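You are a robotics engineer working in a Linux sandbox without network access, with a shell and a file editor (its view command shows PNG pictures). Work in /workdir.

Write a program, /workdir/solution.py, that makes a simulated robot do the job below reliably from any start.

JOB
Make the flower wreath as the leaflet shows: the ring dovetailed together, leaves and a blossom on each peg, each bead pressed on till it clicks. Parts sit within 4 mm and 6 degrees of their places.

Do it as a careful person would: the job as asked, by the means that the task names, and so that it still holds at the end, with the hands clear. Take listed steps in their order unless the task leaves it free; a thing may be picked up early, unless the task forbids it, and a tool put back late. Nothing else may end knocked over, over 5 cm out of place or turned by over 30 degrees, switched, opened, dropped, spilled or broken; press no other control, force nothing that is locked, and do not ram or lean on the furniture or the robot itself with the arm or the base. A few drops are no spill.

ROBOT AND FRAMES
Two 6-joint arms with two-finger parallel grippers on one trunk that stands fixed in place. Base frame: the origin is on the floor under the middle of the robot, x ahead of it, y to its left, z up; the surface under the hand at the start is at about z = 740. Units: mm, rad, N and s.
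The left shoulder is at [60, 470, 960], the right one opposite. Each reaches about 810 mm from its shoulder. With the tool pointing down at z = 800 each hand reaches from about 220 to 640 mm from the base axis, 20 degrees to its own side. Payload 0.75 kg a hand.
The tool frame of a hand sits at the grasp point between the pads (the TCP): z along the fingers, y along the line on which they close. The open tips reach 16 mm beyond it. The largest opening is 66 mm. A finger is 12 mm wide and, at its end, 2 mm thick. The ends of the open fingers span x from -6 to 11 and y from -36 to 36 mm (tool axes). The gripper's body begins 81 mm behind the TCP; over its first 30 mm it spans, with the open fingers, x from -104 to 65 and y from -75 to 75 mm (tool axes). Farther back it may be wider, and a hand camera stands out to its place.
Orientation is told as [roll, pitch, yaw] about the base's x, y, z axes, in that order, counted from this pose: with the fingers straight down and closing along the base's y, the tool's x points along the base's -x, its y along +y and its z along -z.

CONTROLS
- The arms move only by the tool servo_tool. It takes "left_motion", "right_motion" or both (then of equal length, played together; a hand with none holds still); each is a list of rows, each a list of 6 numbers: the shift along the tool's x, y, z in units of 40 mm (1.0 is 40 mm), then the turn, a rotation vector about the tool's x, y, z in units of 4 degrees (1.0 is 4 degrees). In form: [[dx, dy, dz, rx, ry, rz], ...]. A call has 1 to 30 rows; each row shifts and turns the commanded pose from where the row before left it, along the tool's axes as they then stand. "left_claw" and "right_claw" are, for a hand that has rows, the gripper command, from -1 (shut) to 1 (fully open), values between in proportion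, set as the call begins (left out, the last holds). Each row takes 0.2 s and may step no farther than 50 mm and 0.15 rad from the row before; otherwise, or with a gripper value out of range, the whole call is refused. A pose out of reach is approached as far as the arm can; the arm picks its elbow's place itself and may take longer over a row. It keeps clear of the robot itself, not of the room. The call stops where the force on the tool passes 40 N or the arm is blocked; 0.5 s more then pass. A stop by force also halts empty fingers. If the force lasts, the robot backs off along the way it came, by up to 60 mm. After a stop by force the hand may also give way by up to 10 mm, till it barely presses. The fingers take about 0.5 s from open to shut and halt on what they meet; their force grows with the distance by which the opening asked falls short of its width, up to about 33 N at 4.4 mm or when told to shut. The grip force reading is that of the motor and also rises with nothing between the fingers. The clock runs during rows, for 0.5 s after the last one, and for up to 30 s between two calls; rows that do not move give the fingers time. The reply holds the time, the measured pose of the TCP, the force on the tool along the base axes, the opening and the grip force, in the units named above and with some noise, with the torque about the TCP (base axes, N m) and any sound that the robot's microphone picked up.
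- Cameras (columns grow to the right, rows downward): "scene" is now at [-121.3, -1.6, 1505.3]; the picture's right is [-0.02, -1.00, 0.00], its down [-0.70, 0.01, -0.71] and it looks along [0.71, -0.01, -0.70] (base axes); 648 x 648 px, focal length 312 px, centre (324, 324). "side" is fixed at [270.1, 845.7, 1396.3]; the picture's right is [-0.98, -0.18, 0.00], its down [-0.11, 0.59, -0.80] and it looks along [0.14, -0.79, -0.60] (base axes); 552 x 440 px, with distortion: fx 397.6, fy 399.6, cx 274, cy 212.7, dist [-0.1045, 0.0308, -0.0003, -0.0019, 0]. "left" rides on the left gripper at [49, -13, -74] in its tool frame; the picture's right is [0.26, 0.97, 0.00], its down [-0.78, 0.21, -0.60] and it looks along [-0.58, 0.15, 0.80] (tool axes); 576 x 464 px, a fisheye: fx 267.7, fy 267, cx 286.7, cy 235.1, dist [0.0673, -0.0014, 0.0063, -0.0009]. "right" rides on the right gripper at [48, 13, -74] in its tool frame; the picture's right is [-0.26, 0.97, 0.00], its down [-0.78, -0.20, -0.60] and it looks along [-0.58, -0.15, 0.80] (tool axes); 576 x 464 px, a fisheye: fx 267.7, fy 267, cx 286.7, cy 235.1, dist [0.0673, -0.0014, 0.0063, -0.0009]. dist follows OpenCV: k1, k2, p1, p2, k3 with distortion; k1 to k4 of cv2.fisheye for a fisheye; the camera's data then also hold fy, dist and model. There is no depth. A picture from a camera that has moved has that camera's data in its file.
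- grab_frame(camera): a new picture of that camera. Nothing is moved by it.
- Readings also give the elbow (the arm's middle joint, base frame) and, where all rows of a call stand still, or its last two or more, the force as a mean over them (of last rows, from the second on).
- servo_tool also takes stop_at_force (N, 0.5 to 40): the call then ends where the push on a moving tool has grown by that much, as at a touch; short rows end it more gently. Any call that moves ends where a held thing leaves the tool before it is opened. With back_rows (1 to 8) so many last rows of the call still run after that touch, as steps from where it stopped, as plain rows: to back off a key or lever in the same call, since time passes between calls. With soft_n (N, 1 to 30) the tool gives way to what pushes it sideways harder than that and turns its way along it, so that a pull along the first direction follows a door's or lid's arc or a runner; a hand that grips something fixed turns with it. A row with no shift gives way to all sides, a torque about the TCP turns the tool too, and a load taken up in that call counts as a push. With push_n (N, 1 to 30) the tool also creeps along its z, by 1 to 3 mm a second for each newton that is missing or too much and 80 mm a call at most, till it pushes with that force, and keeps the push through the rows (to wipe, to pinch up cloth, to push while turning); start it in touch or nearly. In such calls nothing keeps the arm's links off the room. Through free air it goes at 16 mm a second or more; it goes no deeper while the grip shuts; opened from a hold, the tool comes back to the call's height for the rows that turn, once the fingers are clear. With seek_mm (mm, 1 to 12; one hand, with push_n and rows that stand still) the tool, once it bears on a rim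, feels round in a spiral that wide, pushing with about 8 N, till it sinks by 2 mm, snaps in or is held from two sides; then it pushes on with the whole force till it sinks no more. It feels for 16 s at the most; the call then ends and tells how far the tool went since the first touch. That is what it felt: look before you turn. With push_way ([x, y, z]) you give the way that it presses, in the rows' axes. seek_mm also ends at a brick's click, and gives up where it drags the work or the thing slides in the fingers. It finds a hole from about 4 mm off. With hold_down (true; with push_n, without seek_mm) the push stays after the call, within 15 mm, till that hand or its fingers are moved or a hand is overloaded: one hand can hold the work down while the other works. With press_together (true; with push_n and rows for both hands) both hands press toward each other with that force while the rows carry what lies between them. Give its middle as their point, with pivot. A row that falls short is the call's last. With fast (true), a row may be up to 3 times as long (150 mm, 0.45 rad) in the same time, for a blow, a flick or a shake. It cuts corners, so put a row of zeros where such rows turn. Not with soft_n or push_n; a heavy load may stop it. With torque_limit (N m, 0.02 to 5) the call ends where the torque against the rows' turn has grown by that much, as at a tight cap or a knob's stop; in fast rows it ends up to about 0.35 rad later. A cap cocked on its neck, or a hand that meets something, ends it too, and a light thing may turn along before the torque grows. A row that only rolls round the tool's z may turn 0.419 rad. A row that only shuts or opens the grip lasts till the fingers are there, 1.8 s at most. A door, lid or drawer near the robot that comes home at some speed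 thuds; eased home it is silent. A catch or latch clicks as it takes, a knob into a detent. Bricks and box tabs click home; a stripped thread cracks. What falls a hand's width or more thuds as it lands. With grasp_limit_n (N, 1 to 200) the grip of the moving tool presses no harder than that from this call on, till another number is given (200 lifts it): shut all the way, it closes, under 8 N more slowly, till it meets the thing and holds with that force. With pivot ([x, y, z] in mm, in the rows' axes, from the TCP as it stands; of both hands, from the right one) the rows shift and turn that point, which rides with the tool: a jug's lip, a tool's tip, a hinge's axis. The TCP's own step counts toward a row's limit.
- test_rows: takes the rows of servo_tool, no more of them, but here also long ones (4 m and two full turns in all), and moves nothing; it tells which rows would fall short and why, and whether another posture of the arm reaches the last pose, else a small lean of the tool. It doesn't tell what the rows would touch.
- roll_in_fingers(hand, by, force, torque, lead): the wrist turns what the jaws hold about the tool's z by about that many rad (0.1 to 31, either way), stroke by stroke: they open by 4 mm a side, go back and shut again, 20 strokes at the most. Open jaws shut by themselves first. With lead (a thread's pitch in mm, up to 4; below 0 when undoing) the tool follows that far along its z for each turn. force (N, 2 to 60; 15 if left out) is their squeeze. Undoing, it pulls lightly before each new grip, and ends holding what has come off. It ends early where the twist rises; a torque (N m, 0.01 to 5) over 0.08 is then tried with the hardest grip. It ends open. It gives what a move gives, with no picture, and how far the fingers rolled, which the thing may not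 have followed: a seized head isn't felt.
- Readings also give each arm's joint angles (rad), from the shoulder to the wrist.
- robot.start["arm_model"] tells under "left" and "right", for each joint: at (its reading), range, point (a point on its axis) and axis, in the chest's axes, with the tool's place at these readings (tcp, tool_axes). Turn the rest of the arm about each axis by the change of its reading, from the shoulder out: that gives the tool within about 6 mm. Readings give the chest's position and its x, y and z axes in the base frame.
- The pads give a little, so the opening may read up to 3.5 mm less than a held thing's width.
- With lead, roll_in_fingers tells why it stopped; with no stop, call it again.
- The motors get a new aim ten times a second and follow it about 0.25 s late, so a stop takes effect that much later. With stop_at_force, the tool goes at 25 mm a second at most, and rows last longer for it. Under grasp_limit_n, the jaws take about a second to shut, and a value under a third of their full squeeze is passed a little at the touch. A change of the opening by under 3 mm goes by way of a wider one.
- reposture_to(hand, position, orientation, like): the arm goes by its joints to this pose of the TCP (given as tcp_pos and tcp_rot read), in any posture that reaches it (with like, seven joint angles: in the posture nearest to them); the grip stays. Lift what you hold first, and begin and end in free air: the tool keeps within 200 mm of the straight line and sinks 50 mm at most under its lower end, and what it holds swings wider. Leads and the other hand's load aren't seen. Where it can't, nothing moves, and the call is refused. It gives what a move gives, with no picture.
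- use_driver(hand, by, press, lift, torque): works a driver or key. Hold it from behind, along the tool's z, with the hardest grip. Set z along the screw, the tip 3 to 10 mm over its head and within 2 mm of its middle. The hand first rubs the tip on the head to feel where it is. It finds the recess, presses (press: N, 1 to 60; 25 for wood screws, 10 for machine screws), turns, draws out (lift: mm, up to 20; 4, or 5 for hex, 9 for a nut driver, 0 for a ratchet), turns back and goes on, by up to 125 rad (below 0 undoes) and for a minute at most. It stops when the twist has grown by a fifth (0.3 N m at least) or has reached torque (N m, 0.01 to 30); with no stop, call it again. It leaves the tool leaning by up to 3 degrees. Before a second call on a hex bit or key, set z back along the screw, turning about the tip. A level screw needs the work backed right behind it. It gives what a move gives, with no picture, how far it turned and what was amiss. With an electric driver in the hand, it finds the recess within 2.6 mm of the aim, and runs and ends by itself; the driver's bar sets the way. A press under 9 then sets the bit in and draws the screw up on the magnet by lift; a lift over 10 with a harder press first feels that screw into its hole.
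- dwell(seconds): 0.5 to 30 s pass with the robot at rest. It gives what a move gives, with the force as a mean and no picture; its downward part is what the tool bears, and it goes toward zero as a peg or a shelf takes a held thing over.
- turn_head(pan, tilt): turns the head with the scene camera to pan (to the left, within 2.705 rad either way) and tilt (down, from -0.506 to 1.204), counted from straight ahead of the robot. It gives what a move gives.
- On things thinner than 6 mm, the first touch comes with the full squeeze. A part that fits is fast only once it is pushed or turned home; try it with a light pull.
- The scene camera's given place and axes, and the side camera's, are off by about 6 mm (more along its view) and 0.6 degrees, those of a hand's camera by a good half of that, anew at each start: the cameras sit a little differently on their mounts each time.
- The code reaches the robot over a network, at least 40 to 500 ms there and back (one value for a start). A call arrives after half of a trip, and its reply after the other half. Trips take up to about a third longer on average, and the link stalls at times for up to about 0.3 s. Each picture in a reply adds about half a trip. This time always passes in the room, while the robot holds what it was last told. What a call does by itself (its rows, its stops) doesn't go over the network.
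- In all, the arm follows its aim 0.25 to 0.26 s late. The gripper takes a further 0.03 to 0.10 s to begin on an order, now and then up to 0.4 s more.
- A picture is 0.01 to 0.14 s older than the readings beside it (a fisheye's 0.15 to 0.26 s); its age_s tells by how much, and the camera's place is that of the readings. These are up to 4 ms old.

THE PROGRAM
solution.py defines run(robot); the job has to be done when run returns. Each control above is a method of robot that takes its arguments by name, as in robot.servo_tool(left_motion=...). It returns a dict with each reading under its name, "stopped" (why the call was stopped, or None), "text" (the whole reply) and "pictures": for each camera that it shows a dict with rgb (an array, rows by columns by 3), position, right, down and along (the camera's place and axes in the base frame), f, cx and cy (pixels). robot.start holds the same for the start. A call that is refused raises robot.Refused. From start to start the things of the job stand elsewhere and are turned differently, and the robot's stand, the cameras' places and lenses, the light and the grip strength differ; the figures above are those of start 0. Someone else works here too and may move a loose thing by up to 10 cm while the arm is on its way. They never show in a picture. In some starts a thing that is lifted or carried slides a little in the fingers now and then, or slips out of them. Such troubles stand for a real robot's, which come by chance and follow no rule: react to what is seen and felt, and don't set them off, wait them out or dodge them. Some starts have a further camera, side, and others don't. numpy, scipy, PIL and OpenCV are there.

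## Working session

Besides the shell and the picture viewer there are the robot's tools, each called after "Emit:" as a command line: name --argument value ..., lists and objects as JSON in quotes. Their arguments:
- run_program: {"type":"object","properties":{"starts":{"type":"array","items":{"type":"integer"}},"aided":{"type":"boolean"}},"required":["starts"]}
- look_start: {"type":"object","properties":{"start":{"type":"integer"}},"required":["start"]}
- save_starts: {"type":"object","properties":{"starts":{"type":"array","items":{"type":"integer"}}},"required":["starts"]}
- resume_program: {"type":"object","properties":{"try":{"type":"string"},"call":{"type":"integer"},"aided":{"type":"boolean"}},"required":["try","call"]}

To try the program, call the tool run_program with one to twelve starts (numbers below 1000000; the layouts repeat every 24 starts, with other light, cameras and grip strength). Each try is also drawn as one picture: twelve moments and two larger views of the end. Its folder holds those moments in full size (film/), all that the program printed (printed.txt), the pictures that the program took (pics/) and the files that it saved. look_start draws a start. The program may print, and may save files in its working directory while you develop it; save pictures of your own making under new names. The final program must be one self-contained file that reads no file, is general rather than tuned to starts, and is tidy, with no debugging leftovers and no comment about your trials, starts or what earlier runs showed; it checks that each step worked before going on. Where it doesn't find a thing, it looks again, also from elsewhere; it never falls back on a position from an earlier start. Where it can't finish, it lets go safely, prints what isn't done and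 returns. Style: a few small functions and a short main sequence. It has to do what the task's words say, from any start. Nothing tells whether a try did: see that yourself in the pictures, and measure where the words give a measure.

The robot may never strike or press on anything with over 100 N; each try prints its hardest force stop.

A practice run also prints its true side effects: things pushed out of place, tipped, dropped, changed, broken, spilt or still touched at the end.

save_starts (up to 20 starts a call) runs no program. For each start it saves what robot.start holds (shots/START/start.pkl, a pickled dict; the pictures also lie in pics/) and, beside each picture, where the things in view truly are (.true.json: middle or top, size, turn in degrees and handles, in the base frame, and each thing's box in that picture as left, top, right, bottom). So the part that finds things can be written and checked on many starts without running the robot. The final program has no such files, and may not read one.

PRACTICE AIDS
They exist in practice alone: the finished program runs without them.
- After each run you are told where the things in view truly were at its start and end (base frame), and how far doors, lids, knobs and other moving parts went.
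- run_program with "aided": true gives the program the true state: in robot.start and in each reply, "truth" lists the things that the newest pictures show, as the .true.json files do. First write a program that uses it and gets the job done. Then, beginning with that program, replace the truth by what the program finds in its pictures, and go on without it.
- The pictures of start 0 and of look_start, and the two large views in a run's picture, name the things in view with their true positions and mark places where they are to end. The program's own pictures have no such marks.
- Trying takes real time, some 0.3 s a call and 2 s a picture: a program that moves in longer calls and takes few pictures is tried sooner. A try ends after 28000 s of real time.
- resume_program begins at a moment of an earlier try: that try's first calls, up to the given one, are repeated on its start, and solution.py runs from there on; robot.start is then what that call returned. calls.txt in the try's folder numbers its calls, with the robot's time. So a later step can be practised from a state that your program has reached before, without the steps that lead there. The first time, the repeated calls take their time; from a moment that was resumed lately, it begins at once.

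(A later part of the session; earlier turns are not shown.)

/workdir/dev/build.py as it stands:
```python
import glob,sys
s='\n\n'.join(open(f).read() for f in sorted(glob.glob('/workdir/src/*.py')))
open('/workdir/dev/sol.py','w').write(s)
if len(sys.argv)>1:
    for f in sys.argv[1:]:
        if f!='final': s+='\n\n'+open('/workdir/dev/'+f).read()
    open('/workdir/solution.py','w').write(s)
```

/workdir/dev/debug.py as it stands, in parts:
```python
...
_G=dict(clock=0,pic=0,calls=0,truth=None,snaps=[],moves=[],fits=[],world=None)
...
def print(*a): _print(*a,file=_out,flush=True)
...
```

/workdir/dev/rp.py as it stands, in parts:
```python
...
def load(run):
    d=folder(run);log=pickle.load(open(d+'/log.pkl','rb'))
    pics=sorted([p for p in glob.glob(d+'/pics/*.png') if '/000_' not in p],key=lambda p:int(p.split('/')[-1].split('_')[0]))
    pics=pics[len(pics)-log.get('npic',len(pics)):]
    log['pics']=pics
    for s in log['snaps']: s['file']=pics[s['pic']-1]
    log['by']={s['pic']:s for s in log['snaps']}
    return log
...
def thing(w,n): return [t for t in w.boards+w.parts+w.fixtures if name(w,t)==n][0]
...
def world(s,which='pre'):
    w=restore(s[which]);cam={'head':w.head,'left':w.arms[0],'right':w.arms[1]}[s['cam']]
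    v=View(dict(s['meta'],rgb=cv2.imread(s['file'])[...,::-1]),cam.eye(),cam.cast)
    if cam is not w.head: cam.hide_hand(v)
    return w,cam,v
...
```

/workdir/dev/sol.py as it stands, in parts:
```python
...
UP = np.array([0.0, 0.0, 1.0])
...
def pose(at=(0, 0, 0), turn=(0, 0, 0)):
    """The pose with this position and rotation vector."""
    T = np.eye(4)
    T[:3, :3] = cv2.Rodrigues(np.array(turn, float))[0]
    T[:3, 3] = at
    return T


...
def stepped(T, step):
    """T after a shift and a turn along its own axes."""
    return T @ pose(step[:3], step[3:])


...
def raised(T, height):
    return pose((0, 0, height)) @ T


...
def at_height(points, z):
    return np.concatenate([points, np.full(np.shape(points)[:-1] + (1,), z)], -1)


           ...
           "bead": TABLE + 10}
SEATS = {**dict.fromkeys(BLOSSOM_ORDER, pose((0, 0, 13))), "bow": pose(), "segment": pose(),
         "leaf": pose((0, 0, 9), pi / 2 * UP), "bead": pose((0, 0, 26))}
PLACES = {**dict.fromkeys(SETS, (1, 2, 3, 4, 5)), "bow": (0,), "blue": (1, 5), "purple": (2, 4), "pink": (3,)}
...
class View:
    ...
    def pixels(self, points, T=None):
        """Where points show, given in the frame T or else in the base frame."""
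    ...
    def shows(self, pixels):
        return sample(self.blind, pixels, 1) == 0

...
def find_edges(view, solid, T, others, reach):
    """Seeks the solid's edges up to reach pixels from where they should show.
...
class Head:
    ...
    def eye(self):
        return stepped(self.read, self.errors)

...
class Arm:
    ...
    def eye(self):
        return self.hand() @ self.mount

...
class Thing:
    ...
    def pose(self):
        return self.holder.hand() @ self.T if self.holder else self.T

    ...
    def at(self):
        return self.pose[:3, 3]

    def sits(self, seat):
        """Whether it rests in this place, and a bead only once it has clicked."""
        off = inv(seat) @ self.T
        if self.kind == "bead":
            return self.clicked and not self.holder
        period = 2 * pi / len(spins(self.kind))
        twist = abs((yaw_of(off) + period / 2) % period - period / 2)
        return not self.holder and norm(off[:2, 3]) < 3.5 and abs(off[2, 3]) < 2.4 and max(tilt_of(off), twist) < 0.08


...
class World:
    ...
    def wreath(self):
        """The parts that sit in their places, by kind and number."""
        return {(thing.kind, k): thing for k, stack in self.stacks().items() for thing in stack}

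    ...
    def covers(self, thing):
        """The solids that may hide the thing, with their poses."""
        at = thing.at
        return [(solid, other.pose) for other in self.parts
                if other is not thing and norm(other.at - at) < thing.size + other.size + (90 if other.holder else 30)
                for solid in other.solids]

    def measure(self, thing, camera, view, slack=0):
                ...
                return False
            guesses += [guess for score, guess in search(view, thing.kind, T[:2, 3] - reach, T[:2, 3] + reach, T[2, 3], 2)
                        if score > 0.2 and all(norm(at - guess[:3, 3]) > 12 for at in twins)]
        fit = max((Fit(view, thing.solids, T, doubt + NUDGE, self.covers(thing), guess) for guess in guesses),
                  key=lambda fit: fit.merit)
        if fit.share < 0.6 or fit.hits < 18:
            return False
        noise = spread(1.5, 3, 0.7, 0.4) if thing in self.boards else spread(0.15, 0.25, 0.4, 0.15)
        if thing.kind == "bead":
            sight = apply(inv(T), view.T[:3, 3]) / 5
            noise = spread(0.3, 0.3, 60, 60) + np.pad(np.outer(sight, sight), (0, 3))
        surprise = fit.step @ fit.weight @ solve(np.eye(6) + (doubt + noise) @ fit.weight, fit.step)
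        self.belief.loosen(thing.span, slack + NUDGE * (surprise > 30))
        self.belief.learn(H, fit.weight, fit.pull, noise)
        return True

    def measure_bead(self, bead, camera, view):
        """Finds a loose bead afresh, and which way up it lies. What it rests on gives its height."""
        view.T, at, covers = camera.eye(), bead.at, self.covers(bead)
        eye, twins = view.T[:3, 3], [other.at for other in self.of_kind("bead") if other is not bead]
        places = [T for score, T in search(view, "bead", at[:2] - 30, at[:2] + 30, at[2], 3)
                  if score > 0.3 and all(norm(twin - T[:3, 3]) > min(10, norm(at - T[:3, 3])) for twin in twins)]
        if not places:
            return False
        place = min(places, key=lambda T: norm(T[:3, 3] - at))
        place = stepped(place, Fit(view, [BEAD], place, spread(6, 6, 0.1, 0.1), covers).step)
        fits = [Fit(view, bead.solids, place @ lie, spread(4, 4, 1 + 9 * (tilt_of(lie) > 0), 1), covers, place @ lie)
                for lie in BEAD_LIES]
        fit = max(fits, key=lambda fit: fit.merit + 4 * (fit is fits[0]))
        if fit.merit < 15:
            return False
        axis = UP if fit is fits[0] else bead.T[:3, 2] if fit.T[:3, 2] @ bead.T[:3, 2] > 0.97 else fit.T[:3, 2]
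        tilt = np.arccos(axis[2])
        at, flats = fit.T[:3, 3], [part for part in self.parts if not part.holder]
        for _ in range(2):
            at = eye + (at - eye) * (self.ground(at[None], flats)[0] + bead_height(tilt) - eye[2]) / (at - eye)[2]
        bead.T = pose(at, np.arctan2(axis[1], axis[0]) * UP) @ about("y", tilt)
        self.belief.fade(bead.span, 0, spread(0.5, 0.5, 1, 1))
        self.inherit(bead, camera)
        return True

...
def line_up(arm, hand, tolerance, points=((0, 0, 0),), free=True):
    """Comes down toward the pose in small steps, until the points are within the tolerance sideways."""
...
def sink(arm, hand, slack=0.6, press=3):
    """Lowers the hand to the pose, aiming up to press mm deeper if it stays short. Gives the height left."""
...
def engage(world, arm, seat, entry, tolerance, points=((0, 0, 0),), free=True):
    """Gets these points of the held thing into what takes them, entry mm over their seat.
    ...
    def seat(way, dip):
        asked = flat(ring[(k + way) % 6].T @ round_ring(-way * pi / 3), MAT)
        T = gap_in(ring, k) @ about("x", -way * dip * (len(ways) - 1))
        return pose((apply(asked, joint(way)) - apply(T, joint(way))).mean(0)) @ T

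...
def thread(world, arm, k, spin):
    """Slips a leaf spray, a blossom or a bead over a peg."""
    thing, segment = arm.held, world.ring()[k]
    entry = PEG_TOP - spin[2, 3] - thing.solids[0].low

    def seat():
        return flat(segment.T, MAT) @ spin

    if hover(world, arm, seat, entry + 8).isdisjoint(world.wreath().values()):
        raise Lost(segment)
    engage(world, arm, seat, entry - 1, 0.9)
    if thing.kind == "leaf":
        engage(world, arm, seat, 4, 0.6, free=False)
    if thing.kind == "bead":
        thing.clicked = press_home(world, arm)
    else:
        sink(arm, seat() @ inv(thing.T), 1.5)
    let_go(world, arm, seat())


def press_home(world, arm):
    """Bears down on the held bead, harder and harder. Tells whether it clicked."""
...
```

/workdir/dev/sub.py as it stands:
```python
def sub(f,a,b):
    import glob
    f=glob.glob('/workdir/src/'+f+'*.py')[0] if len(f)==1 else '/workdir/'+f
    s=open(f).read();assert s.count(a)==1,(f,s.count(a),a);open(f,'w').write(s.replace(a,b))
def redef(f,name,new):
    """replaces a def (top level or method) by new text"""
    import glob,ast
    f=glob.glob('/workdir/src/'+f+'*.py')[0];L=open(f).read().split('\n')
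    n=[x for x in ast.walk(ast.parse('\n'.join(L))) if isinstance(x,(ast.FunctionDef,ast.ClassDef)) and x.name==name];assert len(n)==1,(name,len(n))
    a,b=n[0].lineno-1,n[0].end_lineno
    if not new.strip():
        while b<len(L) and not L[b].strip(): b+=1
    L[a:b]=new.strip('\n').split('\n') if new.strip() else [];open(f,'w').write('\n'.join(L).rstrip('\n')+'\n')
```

View /workdir/tmp/m.png

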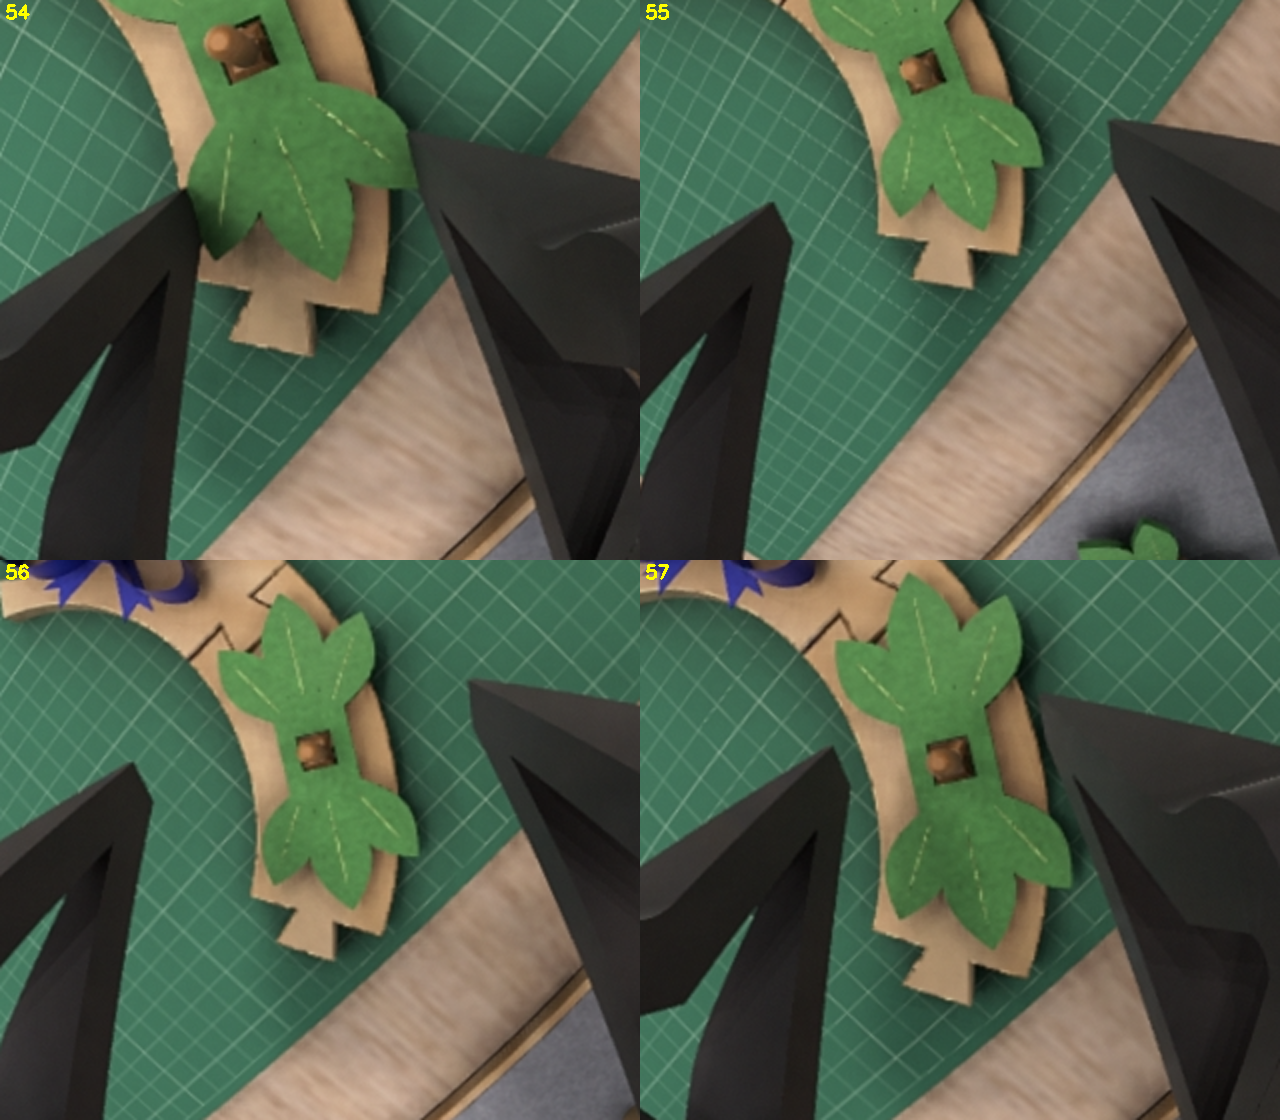

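```bash
cd /workdir; python3 - <<'E'
import json,glob
f=sorted(glob.glob('/workdir/shots/0/pics/*scene*.true.json'))[0]
d=json.load(open(f));print(type(d)); 
for t in (d if isinstance(d,list) else d.get('things',d)): print(t)
E
cat runs/017_start5/printed.txt | cut -c1-600 | head
```

```text
<class 'dict'>
{'name': 'bow segment', 'centre': [606.0, -138.0, 756.0], 'size': [120.0, 70.0, 26.0], 'yaw': -94.0, 'tilt': 0, 'foot_top_z': [743.0, 769.0], 'box': [344, 324, 380, 339]}
{'name': 'ring segment', 'centre': [329.0, -119.0, 758.0], 'size': [120.0, 52.0, 30.0], 'yaw': -81.0, 'tilt': 0, 'foot_top_z': [743.0, 773.0], 'box': [344, 394, 388, 415]}
{'name': 'leaf spray', 'centre': [618.0, -307.0, 762.0], 'size': [94.0, 44.0, 4.0], 'yaw': -90.0, 'tilt': 0, 'foot_top_z': [760.0, 764.0], 'box': [398, 320, 412, 330]}
{'name': 'felt blossom', 'centre': [549.0, -501.0, 763.0], 'size': [53.0, 52.0, 6.0], 'yaw': -67.0, 'tilt': 0, 'foot_top_z': [760.0, 766.0], 'box': [468, 333, 487, 346]}
{'name': 'ring segment', 'centre': [393.0, 422.0, 755.0], 'size': [120.0, 52.0, 30.0], 'yaw': 101.0, 'tilt': 0, 'foot_top_z': [740.0, 770.0], 'box': [153, 378, 197, 398]}
{'name': 'leaf spray', 'centre': [538.0, -307.0, 762.0], 'size': [94.0, 44.0, 4.0], 'yaw': -90.0, 'tilt': 0, 'foot_top_z': [760.0, 764.0], 'box': [403, 337, 432, 348]}
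{'name': 'felt blossom', 'centre': [604.0, -421.0, 763.0], 'size': [53.0, 52.0, 6.0], 'yaw': -44.0, 'tilt': 0, 'foot_top_z': [760.0, 766.0], 'box': [439, 321, 456, 333]}
{'name': 'ring segment', 'centre': [537.0, 281.0, 765.0], 'size': [120.0, 52.0, 30.0], 'yaw': -167.0, 'tilt': 0, 'foot_top_z': [750.0, 780.0], 'box': [224, 335, 242, 363]}
{'name': 'leaf spray', 'centre': [458.0, -306.0, 762.0], 'size': [94.0, 44.0, 4.0], 'yaw': -90.0, 'tilt': 0, 'foot_top_z': [760.0, 764.0], 'box': [408, 355, 439, 368]}
{'name': 'felt blossom', 'centre': [498.0, -420.0, 763.0], 'size': [53.0, 52.0, 6.0], 'yaw': -21.0, 'tilt': 0, 'foot_top_z': [760.0, 766.0], 'box': [448, 344, 466, 358]}
{'name': 'ring segment', 'centre': [477.0, -112.0, 758.0], 'size': [120.0, 52.0, 30.0], 'yaw': -59.0, 'tilt': 0, 'foot_top_z': [743.0, 773.0], 'box': [340, 351, 376, 373]}
{'name': 'leaf spray', 'centre': [378.0, -306.0, 762.0], 'size': [94.0, 44.0, 4.0], 'yaw': -90.0, 'tilt': 0, 'foot_top_z': [760.0, 764.0], 'box': [414, 377, 447, 392]}
{'name': 'felt blossom', 'centre': [447.0, -500.0, 763.0], 'size': [53.0, 52.0, 6.0], 'yaw': 2.0, 'tilt': 0, 'foot_top_z': [760.0, 766.0], 'box': [480, 356, 500, 371]}
{'name': 'ring segment', 'centre': [392.0, 114.0, 765.0], 'size': [120.0, 52.0, 30.0], 'yaw': 50.0, 'tilt': 0, 'foot_top_z': [750.0, 780.0], 'box': [266, 370, 299, 399]}
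{'name': 'leaf spray', 'centre': [400.0, 266.0, 762.0], 'size': [94.0, 44.0, 4.0], 'yaw': 0.0, 'tilt': 0, 'foot_top_z': [760.0, 764.0], 'box': [219, 369, 239, 396]}
{'name': 'felt blossom', 'centre': [392.0, -420.0, 763.0], 'size': [53.0, 52.0, 6.0], 'yaw': 25.0, 'tilt': 0, 'foot_top_z': [760.0, 766.0], 'box': [460, 371, 480, 388]}
```

```bash
cd /workdir && cat > dev/a.py <<'E'
from rp import *
import sol
NAME={'leaf':'leaf spray','segment':'ring segment','bow':'bow segment','blue':'felt blossom','purple':'felt blossom','pink':'felt blossom'}
def free(v,t,covers,T,bias):
    edges=[find_edges(v,s,T,[(o,T) for o in t.solids if o is not s]+covers,2) for s in t.solids if s.hue]
    P,N,F,W,need=(np.concatenate(c) for c in zip(*edges))
    if (W>0).sum()<60: return
    x=np.zeros(7)
    for it in range(4):
        nud=np.vstack([np.zeros(3),0.01*np.eye(3)])[:,None]
        m=((v.pixels(P+nud,stepped(T,x[:6]))-F)*N).sum(-1);miss=m[0]+x[6];sl=(m[1:]-m[0]).T/.01
        J=np.c_[sl,np.cross(P,sl),np.ones(len(P))];w=W/(1+(2*miss)**2)
        pr=np.diag([1e-4,1e-4,1e-4,1e6,1e6,1e-2,1e-3 if bias else 1e6])
        x-=solve((J.T*w)@J+pr,J.T@(w*miss)+pr@x)
    return stepped(T,x[:6]),x[6],np.sqrt(np.average(miss**2,weights=w))
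rows=[]
for r in [0,2,5,8,11,1,3,6]:
    log=load('17_%d'%r)
    for s in log['snaps'][8:]:
        if not s['truth']: continue
        w,c,v=world(s,'post')
        for n in s['seen']:
            t=thing(w,n)
            if t.kind not in NAME or t.holder: continue
            if v.shows(v.pixels(at_height(t.solids[0].rim,0),t.T)).mean()<.8: continue
            L=min((x for x in s['truth'] if x['name']==NAME[t.kind]),key=lambda x:norm(np.array(x['centre'])-t.at),default=None)
            if L is None or norm(np.array(L['centre'])-t.at)>35 or L['tilt']>0: continue
            a,b=free(v,t,w.covers(t),t.T,0),free(v,t,w.covers(t),t.T,1)
            if a is None: continue
            rows.append((r,s['pic'],list(NAME).index(t.kind),norm(v.T[:3,3]-t.at),v.T[2,3]-t.at[2],a[0][2,3]-L['foot_top_z'][0],b[0][2,3]-L['foot_top_z'][0],b[1],a[2],b[2],L['foot_top_z'][0]))
rows=np.array(rows);np.save('/workdir/tmp/bias.npy',rows)
for k,kind in enumerate(NAME):
  for z in sorted(set(rows[rows[:,2]==k,10])):
    for lo,hi in((0,140),(140,180),(180,240),(240,400)):
        m=rows[(rows[:,2]==k)&(rows[:,3]>=lo)&(rows[:,3]<hi)&(rows[:,10]==z)]
        if len(m)>3: print(kind,z,lo,len(m),'z0 %.2f±%.2f  z1 %.2f±%.2f off %.2f±%.2f rms %.2f %.2f'%(m[:,5].mean(),m[:,5].std(),m[:,6].mean(),m[:,6].std(),m[:,7].mean(),m[:,7].std(),m[:,8].mean(),m[:,9].mean()))
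E
time python3 dev/a.py
```

```text
leaf 743.0 0 8 z0 0.13±0.31  z1 0.26±0.35 off -0.06±0.02 rms 0.22 0.22
leaf 743.0 140 5 z0 1.00±0.60  z1 1.08±0.57 off -0.02±0.03 rms 0.19 0.19
leaf 760.0 0 7 z0 0.10±0.37  z1 0.37±0.47 off -0.11±0.06 rms 0.21 0.20
leaf 760.0 140 17 z0 0.24±0.40  z1 0.69±0.42 off -0.13±0.07 rms 0.21 0.20
leaf 760.0 180 30 z0 0.18±0.90  z1 0.67±0.70 off -0.09±0.19 rms 0.22 0.22
leaf 760.0 240 37 z0 1.04±0.89  z1 1.60±1.69 off -0.05±0.11 rms 0.21 0.21
segment 740.0 180 5 z0 -0.26±0.43  z1 0.36±0.82 off -0.16±0.13 rms 0.27 0.26
segment 740.0 240 9 z0 -0.22±1.08  z1 0.06±1.30 off -0.04±0.10 rms 0.28 0.28
segment 743.0 0 50 z0 0.12±0.20  z1 0.23±0.33 off -0.07±0.21 rms 0.28 0.27
segment 743.0 140 34 z0 -0.51±0.54  z1 0.37±0.61 off -0.30±0.15 rms 0.26 0.24
segment 743.0 180 46 z0 -0.22±0.21  z1 0.55±0.23 off -0.21±0.09 rms 0.23 0.21
segment 743.0 240 21 z0 -0.50±0.81  z1 0.63±0.96 off -0.18±0.10 rms 0.25 0.23
segment 750.0 140 7 z0 -0.64±1.11  z1 0.15±1.12 off -0.34±0.05 rms 0.25 0.22
segment 750.0 180 24 z0 -0.53±1.07  z1 0.24±0.95 off -0.21±0.15 rms 0.25 0.24
segment 750.0 240 22 z0 -0.22±0.88  z1 0.04±0.98 off -0.05±0.15 rms 0.27 0.26
bow 743.0 0 14 z0 0.13±0.26  z1 0.50±0.34 off -0.22±0.17 rms 0.25 0.24
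bow 743.0 140 85 z0 -0.07±0.29  z1 0.72±0.46 off -0.35±0.15 rms 0.28 0.25
bow 743.0 180 20 z0 -0.12±0.70  z1 1.30±0.97 off -0.35±0.12 rms 0.27 0.24
bow 743.0 240 9 z0 -0.13±0.46  z1 0.65±0.55 off -0.18±0.08 rms 0.25 0.24
blue 760.0 240 4 z0 0.65±0.37  z1 1.08±0.39 off -0.07±0.04 rms 0.18 0.18
purple 760.0 180 4 z0 0.52±0.21  z1 0.96±0.34 off -0.10±0.04 rms 0.16 0.16
pink 760.0 180 4 z0 0.99±0.45  z1 1.51±0.21 off -0.10±0.07 rms 0.14 0.14
pink 760.0 240 4 z0 1.99±0.67  z1 2.50±1.27 off -0.05±0.05 rms 0.16 0.16
real	0m11.605s
user	0m10.371s
sys	0m0.169s
```

```bash
cd /workdir && cat > dev/e1.py <<'E'
from sub import *
sub('b','pose((0, 0, 13))), "bow"','pose((0, 0, 14))), "bow"')
sub('b','"leaf": pose((0, 0, 9), pi / 2 * UP), "bead": pose((0, 0, 26))','"leaf": pose((0, 0, 10), pi / 2 * UP), "bead": pose((0, 0, 27))')
sub('e','abs(off[2, 3]) < 2.4','abs(off[2, 3]) < 2.9')
sub('g','''    if thing.kind == "leaf":
        engage(world, arm, seat, 4, 0.6, free=False)
    if thing.kind == "bead":
        thing.clicked = press_home(world, arm)
    else:
        sink(arm, seat() @ inv(thing.T), 1.5)
''','''    if thing.kind == "bead":
        thing.clicked = press_home(world, arm)
    else:
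        hand = seat() @ inv(thing.T)
        sink(arm, line_up(arm, raised(hand, 5), 0.8, thing.T[None, :3, 3], free=False) @ hand, 1.2)
''')
sub('e','fit.merit + 4 * (fit is fits[0])','fit.merit + 14 * (fit is fits[0])')
E
python3 dev/e1.py; cat > dev/short.py <<'E'
_CAP=480
def steps_left(w,last):
    wr=w.wreath();k=_G.setdefault('k',1 if int(w.robot.start['left_tcp_pos'][0])%2 else 5)
    return [s for s in [('bow',0),('segment',k),('leaf',k),('blue',k),('bead',k)] if s not in wr]
E
python3 dev/build.py debug.py short.py && python3 dev/fake.py 2 && tail -5 log.txt
```

```text
 327 PRESSED True (357.4 111.5 769.7 y-90.0 t0.0)
 328  grip 25.0 -> 25.0
 331  level be4 -0.3 t0.0
 331 PUT be4 (357.3 111.6 770.0 y-90.0 t0.0) 1[0.0 0.2 -0.0|0.0 0.0 -0.0]
 339 END calls 207 pics 50 cpu 7
```

Emit:
run_program --starts '[8,12,13,14,15,16,17,19]' --aided true

```text
start 8: the program ran to its end; ended at 362 s after 225 calls; force stops 0; side effects: wreath mat is still touched; picture: runs/018_start8/film.png
truly, at the start (base frame, mm): bow segment middle [432.0, -103.0, 756.0], turned -118.0 degrees; ring segment middle [575.0, 87.0, 762.0], turned -172.0 degrees; leaf spray middle [645.0, -277.0, 762.0], turned -86.0 degrees; felt blossom middle [592.0, -475.0, 763.0], turned -63.0 degrees; ring segment middle [448.0, 12.0, 758.0], turned -5.0 degrees; leaf spray middle [565.0, -283.0, 762.0], turned -86.0 degrees; felt blossom middle [640.0, -391.0, 763.0], turned -40.0 degrees; ring segment middle [737.0, 315.0, 762.0], turned -176.0 degrees; leaf spray middle [486.0, -289.0, 762.0], turned -86.0 degrees; felt blossom middle [535.0, -399.0, 763.0], turned -17.0 degrees; ring segment middle [405.0, 131.0, 765.0], turned 6.0 degrees; leaf spray middle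 [406.0, -295.0, 762.0], turned -86.0 degrees; felt blossom middle [490.0, -482.0, 763.0], turned 6.0 degrees; ring segment middle [614.0, 219.0, 765.0], turned -150.0 degrees; leaf spray middle [450.0, 316.0, 762.0], turned 0.0 degrees; felt blossom middle [429.0, -407.0, 763.0], turned 29.0 degrees
truly, at the end (base frame, mm): bow segment middle [543.0, -122.0, 756.0], turned -150.0 degrees; ring segment middle [586.0, -37.0, 758.0], turned -90.0 degrees; leaf spray middle [397.0, -16.0, 745.0], turned -43.0 degrees; felt blossom middle [593.0, -476.0, 763.0], turned -63.0 degrees; ring segment middle [450.0, 12.0, 758.0], turned -6.0 degrees; leaf spray middle [567.0, -283.0, 762.0], turned -86.0 degrees; felt blossom middle [641.0, -392.0, 763.0], turned -40.0 degrees; ring segment middle [401.0, -133.0, 758.0], turned 150.0 degrees; leaf spray middle [488.0, -289.0, 762.0], turned -86.0 degrees; felt blossom middle [536.0, -399.0, 763.0], turned -17.0 degrees; ring segment middle [405.0, 131.0, 765.0], turned 6.0 degrees; leaf spray middle [408.0, -293.0, 764.0], turned -59.0 degrees; felt blossom middle [491.0, -482.0, 763.0], turned 6.0 degrees; ring segment middle [614.0, 219.0, 765.0], turned -150.0 degrees; leaf spray middle [450.0, 316.0, 762.0], turned 0.0 degrees; felt blossom middle [430.0, -406.0, 763.0], turned 29.0 degrees

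start 12: the program ran to its end; ended at 480 s after 257 calls; force stops 0; side effects: wreath bloom5 is still touched; picture: runs/018_start12/film.png
truly, at the start (base frame, mm): bow segment middle [550.0, -10.0, 756.0], turned 6.0 degrees; ring segment middle [569.0, 148.0, 764.0], turned 116.0 degrees; leaf spray middle [558.0, -248.0, 762.0], turned -90.0 degrees; felt blossom middle [488.0, -442.0, 763.0], turned -67.0 degrees; ring segment middle [515.0, 278.0, 765.0], turned 0.0 degrees; leaf spray middle [478.0, -248.0, 762.0], turned -90.0 degrees; felt blossom middle [543.0, -362.0, 763.0], turned -44.0 degrees; ring segment middle [592.0, 497.0, 761.0], turned -116.0 degrees; leaf spray middle [398.0, -247.0, 762.0], turned -90.0 degrees; felt blossom middle [438.0, -361.0, 763.0], turned -21.0 degrees; ring segment middle [373.0, 498.0, 755.0], turned -176.0 degrees; leaf spray middle [318.0, -247.0, 762.0], turned -90.0 degrees; felt blossom middle [386.0, -440.0, 763.0], turned 2.0 degrees; ring segment middle [410.0, 79.0, 758.0], turned -122.0 degrees; leaf spray middle [350.0, 366.0, 762.0], turned 0.0 degrees; felt blossom middle [331.0, -360.0, 763.0], turned 25.0 degrees
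truly, at the end (base frame, mm): bow segment middle [349.0, 92.0, 756.0], turned 31.0 degrees; ring segment middle [570.0, 148.0, 764.0], turned 116.0 degrees; leaf spray middle [558.0, -248.0, 762.0], turned -90.0 degrees; felt blossom middle [488.0, -442.0, 763.0], turned -67.0 degrees; ring segment middle [444.0, 83.0, 758.0], turned -29.0 degrees; leaf spray middle [478.0, -248.0, 762.0], turned -90.0 degrees; felt blossom middle [543.0, -362.0, 763.0], turned -44.0 degrees; ring segment middle [592.0, 497.0, 761.0], turned -116.0 degrees; leaf spray middle [398.0, -247.0, 762.0], turned -90.0 degrees; felt blossom middle [438.0, -361.0, 763.0], turned -21.0 degrees; ring segment middle [373.0, 498.0, 755.0], turned -176.0 degrees; leaf spray middle [318.0, -247.0, 762.0], turned -90.0 degrees; felt blossom middle [387.0, -440.0, 763.0], turned 2.0 degrees; ring segment middle [393.0, 207.0, 765.0], turned -30.0 degrees; leaf spray middle [445.0, 89.0, 755.0], turned 151.0 degrees; felt blossom middle [371.0, -33.0, 747.0], turned 156.0 degrees

start 13: the program ran to its end; ended at 486 s after 259 calls; force stops 0; side effects: none; picture: runs/018_start13/film.png
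truly, at the start (base frame, mm): bow segment middle [550.0, -76.0, 756.0], turned -17.0 degrees; ring segment middle [565.0, 198.0, 765.0], turned 0.0 degrees; leaf spray middle [604.0, -213.0, 762.0], turned -90.0 degrees; felt blossom middle [537.0, -407.0, 763.0], turned -67.0 degrees; ring segment middle [389.0, 43.0, 758.0], turned 122.0 degrees; leaf spray middle [524.0, -213.0, 762.0], turned -90.0 degrees; felt blossom middle [591.0, -326.0, 763.0], turned -44.0 degrees; ring segment middle [642.0, 347.0, 765.0], turned -89.0 degrees; leaf spray middle [445.0, -214.0, 762.0], turned -90.0 degrees; felt blossom middle [486.0, -327.0, 763.0], turned -21.0 degrees; ring segment middle [544.0, 354.0, 765.0], turned 92.0 degrees; leaf spray middle [365.0, -214.0, 762.0], turned -90.0 degrees; felt blossom middle [436.0, -407.0, 763.0], turned 2.0 degrees; ring segment middle [409.0, 278.0, 765.0], turned 0.0 degrees; leaf spray middle [400.0, 366.0, 762.0], turned 0.0 degrees; felt blossom middle [379.0, -327.0, 763.0], turned 25.0 degrees
truly, at the end (base frame, mm): bow segment middle [543.0, 4.0, 756.0], turned -90.0 degrees; ring segment middle [461.0, 105.0, 758.0], turned 0.0 degrees; leaf spray middle [604.0, -213.0, 762.0], turned -90.0 degrees; felt blossom middle [537.0, -407.0, 763.0], turned -67.0 degrees; ring segment middle [389.0, 42.0, 758.0], turned 121.0 degrees; leaf spray middle [524.0, -213.0, 762.0], turned -90.0 degrees; felt blossom middle [591.0, -326.0, 763.0], turned -44.0 degrees; ring segment middle [642.0, 347.0, 765.0], turned -89.0 degrees; leaf spray middle [445.0, -214.0, 762.0], turned -90.0 degrees; felt blossom middle [486.0, -327.0, 763.0], turned -21.0 degrees; ring segment middle [544.0, 354.0, 765.0], turned 92.0 degrees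; leaf spray middle [365.0, -214.0, 762.0], turned -90.0 degrees; felt blossom middle [436.0, -407.0, 763.0], turned 2.0 degrees; ring segment middle [409.0, 278.0, 765.0], turned 0.0 degrees; leaf spray middle [400.0, 366.0, 762.0], turned 0.0 degrees; felt blossom middle [379.0, -327.0, 763.0], turned 25.0 degrees

start 14: the program ran to its end; ended at 411 s after 281 calls; force stops 0; side effects: none; picture: runs/018_start14/film.png
truly, at the start (base frame, mm): bow segment middle [544.0, -95.0, 756.0], turned -112.0 degrees; ring segment middle [353.0, -97.0, 758.0], turned 20.0 degrees; leaf spray middle [605.0, -300.0, 762.0], turned -90.0 degrees; felt blossom middle [537.0, -494.0, 763.0], turned -67.0 degrees; ring segment middle [387.0, 72.0, 765.0], turned 3.0 degrees; leaf spray middle [525.0, -300.0, 762.0], turned -90.0 degrees; felt blossom middle [591.0, -413.0, 763.0], turned -44.0 degrees; ring segment middle [690.0, 249.0, 755.0], turned -83.0 degrees; leaf spray middle [445.0, -300.0, 762.0], turned -90.0 degrees; felt blossom middle [486.0, -413.0, 763.0], turned -21.0 degrees; ring segment middle [534.0, 47.0, 763.0], turned -151.0 degrees; leaf spray middle [365.0, -300.0, 762.0], turned -90.0 degrees; felt blossom middle [435.0, -493.0, 763.0], turned 2.0 degrees; ring segment middle [477.0, 412.0, 761.0], turned -81.0 degrees; leaf spray middle [400.0, 266.0, 762.0], turned 0.0 degrees; felt blossom middle [379.0, -413.0, 763.0], turned 25.0 degrees
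truly, at the end (base frame, mm): bow segment middle [545.0, -114.0, 756.0], turned -103.0 degrees; ring segment middle [473.0, -177.0, 758.0], turned -162.0 degrees; leaf spray middle [605.0, -300.0, 762.0], turned -90.0 degrees; felt blossom middle [537.0, -494.0, 763.0], turned -67.0 degrees; ring segment middle [387.0, 72.0, 765.0], turned 3.0 degrees; leaf spray middle [525.0, -300.0, 762.0], turned -90.0 degrees; felt blossom middle [592.0, -414.0, 763.0], turned -44.0 degrees; ring segment middle [690.0, 249.0, 755.0], turned -83.0 degrees; leaf spray middle [428.0, -376.0, 752.0], turned -120.0 degrees; felt blossom middle [486.0, -413.0, 763.0], turned -21.0 degrees; ring segment middle [534.0, 47.0, 763.0], turned -151.0 degrees; leaf spray middle [365.0, -300.0, 762.0], turned -90.0 degrees; felt blossom middle [436.0, -494.0, 763.0], turned 2.0 degrees; ring segment middle [477.0, 412.0, 761.0], turned -81.0 degrees; leaf spray middle [400.0, 266.0, 762.0], turned 0.0 degrees; felt blossom middle [428.0, -373.0, 757.0], turned 12.0 degrees

start 15: the program ran to its end; ended at 22 s after 12 calls; force stops 0; side effects: none; picture: runs/018_start15/film.png
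truly, at the start (base frame, mm): bow segment middle [503.0, 5.0, 756.0], turned 179.0 degrees; ring segment middle [704.0, 253.0, 755.0], turned 75.0 degrees; leaf spray middle [614.0, -317.0, 762.0], turned -92.0 degrees; felt blossom middle [538.0, -509.0, 763.0], turned -69.0 degrees; ring segment middle [565.0, 178.0, 765.0], turned 0.0 degrees; leaf spray middle [534.0, -314.0, 762.0], turned -92.0 degrees; felt blossom middle [596.0, -430.0, 763.0], turned -46.0 degrees; ring segment middle [526.0, 424.0, 755.0], turned -172.0 degrees; leaf spray middle [454.0, -311.0, 762.0], turned -92.0 degrees; felt blossom middle [490.0, -426.0, 763.0], turned -23.0 degrees; ring segment middle [409.0, 98.0, 765.0], turned 0.0 degrees; leaf spray middle [374.0, -308.0, 762.0], turned -92.0 degrees; felt blossom middle [436.0, -504.0, 763.0], turned 0.0 degrees; ring segment middle [409.0, 178.0, 765.0], turned 0.0 degrees; leaf spray middle [400.0, 266.0, 762.0], turned 0.0 degrees; felt blossom middle [384.0, -421.0, 763.0], turned 23.0 degrees
truly, at the end (base frame, mm): bow segment middle [503.0, 5.0, 756.0], turned 179.0 degrees; ring segment middle [704.0, 253.0, 755.0], turned 75.0 degrees; leaf spray middle [614.0, -317.0, 762.0], turned -92.0 degrees; felt blossom middle [538.0, -509.0, 763.0], turned -69.0 degrees; ring segment middle [565.0, 178.0, 765.0], turned 0.0 degrees; leaf spray middle [534.0, -314.0, 762.0], turned -92.0 degrees; felt blossom middle [596.0, -430.0, 763.0], turned -46.0 degrees; ring segment middle [526.0, 424.0, 755.0], turned -172.0 degrees; leaf spray middle [454.0, -311.0, 762.0], turned -92.0 degrees; felt blossom middle [490.0, -426.0, 763.0], turned -23.0 degrees; ring segment middle [409.0, 98.0, 765.0], turned 0.0 degrees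; leaf spray middle [374.0, -308.0, 762.0], turned -92.0 degrees; felt blossom middle [436.0, -504.0, 763.0], turned 0.0 degrees; ring segment middle [409.0, 178.0, 765.0], turned 0.0 degrees; leaf spray middle [400.0, 266.0, 762.0], turned 0.0 degrees; felt blossom middle [384.0, -421.0, 763.0], turned 23.0 degrees

start 16: the program ran to its end; ended at 481 s after 363 calls; force stops 0; side effects: none; picture: runs/018_start16/film.png
truly, at the start (base frame, mm): bow segment middle [468.0, -30.0, 756.0], turned -67.0 degrees; ring segment middle [597.0, 205.0, 765.0], turned -1.0 degrees; leaf spray middle [632.0, -215.0, 762.0], turned -90.0 degrees; felt blossom middle [563.0, -409.0, 763.0], turned -67.0 degrees; ring segment middle [598.0, 285.0, 765.0], turned -1.0 degrees; leaf spray middle [552.0, -215.0, 762.0], turned -90.0 degrees; felt blossom middle [618.0, -328.0, 763.0], turned -44.0 degrees; ring segment middle [619.0, 66.0, 758.0], turned 166.0 degrees; leaf spray middle [472.0, -214.0, 762.0], turned -90.0 degrees; felt blossom middle [512.0, -328.0, 763.0], turned -21.0 degrees; ring segment middle [407.0, 185.0, 765.0], turned -77.0 degrees; leaf spray middle [392.0, -214.0, 762.0], turned -90.0 degrees; felt blossom middle [461.0, -407.0, 763.0], turned 2.0 degrees; ring segment middle [442.0, 287.0, 765.0], turned -1.0 degrees; leaf spray middle [434.0, 375.0, 762.0], turned -1.0 degrees; felt blossom middle [406.0, -328.0, 763.0], turned 25.0 degrees
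truly, at the end (base frame, mm): bow segment middle [546.0, 63.0, 756.0], turned -56.0 degrees; ring segment middle [597.0, 205.0, 765.0], turned -1.0 degrees; leaf spray middle [633.0, -214.0, 762.0], turned -90.0 degrees; felt blossom middle [563.0, -408.0, 763.0], turned -67.0 degrees; ring segment middle [598.0, 285.0, 765.0], turned -1.0 degrees; leaf spray middle [553.0, -214.0, 762.0], turned -90.0 degrees; felt blossom middle [618.0, -328.0, 763.0], turned -44.0 degrees; ring segment middle [542.0, 368.0, 765.0], turned -120.0 degrees; leaf spray middle [473.0, -213.0, 762.0], turned -90.0 degrees; felt blossom middle [513.0, -327.0, 763.0], turned -21.0 degrees; ring segment middle [458.0, 99.0, 758.0], turned 4.0 degrees; leaf spray middle [393.0, -213.0, 762.0], turned -90.0 degrees; felt blossom middle [462.0, -406.0, 763.0], turned 2.0 degrees; ring segment middle [442.0, 287.0, 765.0], turned -1.0 degrees; leaf spray middle [456.0, 104.0, 755.0], turned 178.0 degrees; felt blossom middle [458.0, 105.0, 760.0], turned -68.0 degrees

start 17: the program ran to its end; ended at 481 s after 272 calls; force stops 0; side effects: none; picture: runs/018_start17/film.png
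truly, at the start (base frame, mm): bow segment middle [470.0, -65.0, 756.0], turned 32.0 degrees; ring segment middle [517.0, 87.0, 758.0], turned 120.0 degrees; leaf spray middle [603.0, -244.0, 762.0], turned -87.0 degrees; felt blossom middle [544.0, -441.0, 763.0], turned -64.0 degrees; ring segment middle [700.0, 354.0, 755.0], turned -80.0 degrees; leaf spray middle [523.0, -248.0, 762.0], turned -87.0 degrees; felt blossom middle [595.0, -358.0, 763.0], turned -41.0 degrees; ring segment middle [460.0, 490.0, 755.0], turned 1.0 degrees; leaf spray middle [443.0, -251.0, 762.0], turned -87.0 degrees; felt blossom middle [489.0, -362.0, 763.0], turned -18.0 degrees; ring segment middle [412.0, 123.0, 763.0], turned -88.0 degrees; leaf spray middle [363.0, -255.0, 762.0], turned -87.0 degrees; felt blossom middle [442.0, -444.0, 763.0], turned 5.0 degrees; ring segment middle [409.0, 278.0, 765.0], turned 0.0 degrees; leaf spray middle [400.0, 366.0, 762.0], turned 0.0 degrees; felt blossom middle [383.0, -367.0, 763.0], turned 28.0 degrees
truly, at the end (base frame, mm): bow segment middle [487.0, -79.0, 756.0], turned -153.0 degrees; ring segment middle [392.0, -63.0, 758.0], turned 146.0 degrees; leaf spray middle [603.0, -247.0, 762.0], turned -88.0 degrees; felt blossom middle [392.0, -70.0, 760.0], turned -143.0 degrees; ring segment middle [700.0, 354.0, 755.0], turned -80.0 degrees; leaf spray middle [391.0, -68.0, 755.0], turned 145.0 degrees; felt blossom middle [593.0, -361.0, 763.0], turned -42.0 degrees; ring segment middle [460.0, 490.0, 755.0], turned 1.0 degrees; leaf spray middle [443.0, -253.0, 762.0], turned -88.0 degrees; felt blossom middle [488.0, -364.0, 763.0], turned -19.0 degrees; ring segment middle [412.0, 123.0, 763.0], turned -88.0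 degrees; leaf spray middle [363.0, -256.0, 762.0], turned -88.0 degrees; felt blossom middle [441.0, -446.0, 763.0], turned 4.0 degrees; ring segment middle [409.0, 278.0, 765.0], turned 0.0 degrees; leaf spray middle [400.0, 366.0, 762.0], turned 0.0 degrees; felt blossom middle [382.0, -368.0, 763.0], turned 27.0 degrees

start 19: the program ran to its end; ended at 480 s after 223 calls; force stops 0; side effects: none; picture: runs/018_start19/film.png
truly, at the start (base frame, mm): bow segment middle [444.0, -27.0, 756.0], turned 5.0 degrees; ring segment middle [725.0, 324.0, 761.0], turned 94.0 degrees; leaf spray middle [635.0, -288.0, 762.0], turned -89.0 degrees; felt blossom middle [569.0, -483.0, 763.0], turned -66.0 degrees; ring segment middle [634.0, 184.0, 765.0], turned 11.0 degrees; leaf spray middle [555.0, -289.0, 762.0], turned -89.0 degrees; felt blossom middle [623.0, -402.0, 763.0], turned -43.0 degrees; ring segment middle [615.0, 308.0, 765.0], turned 0.0 degrees; leaf spray middle [475.0, -290.0, 762.0], turned -89.0 degrees; felt blossom middle [517.0, -403.0, 763.0], turned -20.0 degrees; ring segment middle [590.0, 77.0, 762.0], turned -147.0 degrees; leaf spray middle [395.0, -291.0, 762.0], turned -89.0 degrees; felt blossom middle [468.0, -484.0, 763.0], turned 3.0 degrees; ring segment middle [450.0, 219.0, 765.0], turned 175.0 degrees; leaf spray middle [450.0, 316.0, 762.0], turned 0.0 degrees; felt blossom middle [411.0, -405.0, 763.0], turned 26.0 degrees
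truly, at the end (base frame, mm): bow segment middle [584.0, 17.0, 756.0], turned -61.0 degrees; ring segment middle [725.0, 324.0, 761.0], turned 94.0 degrees; leaf spray middle [635.0, -288.0, 762.0], turned -89.0 degrees; felt blossom middle [569.0, -483.0, 763.0], turned -66.0 degrees; ring segment middle [634.0, 184.0, 765.0], turned 11.0 degrees; leaf spray middle [555.0, -289.0, 762.0], turned -89.0 degrees; felt blossom middle [623.0, -402.0, 763.0], turned -43.0 degrees; ring segment middle [615.0, 308.0, 765.0], turned 0.0 degrees; leaf spray middle [475.0, -290.0, 762.0], turned -89.0 degrees; felt blossom middle [517.0, -403.0, 763.0], turned -20.0 degrees; ring segment middle [393.0, 242.0, 774.0], turned 117.0 degrees; leaf spray middle [395.0, -291.0, 762.0], turned -89.0 degrees; felt blossom middle [468.0, -484.0, 763.0], turned 3.0 degrees; ring segment middle [450.0, 218.0, 765.0], turned 175.0 degrees; leaf spray middle [450.0, 316.0, 762.0], turned 0.0 degrees; felt blossom middle [411.0, -405.0, 763.0], turned 26.0 degrees
```

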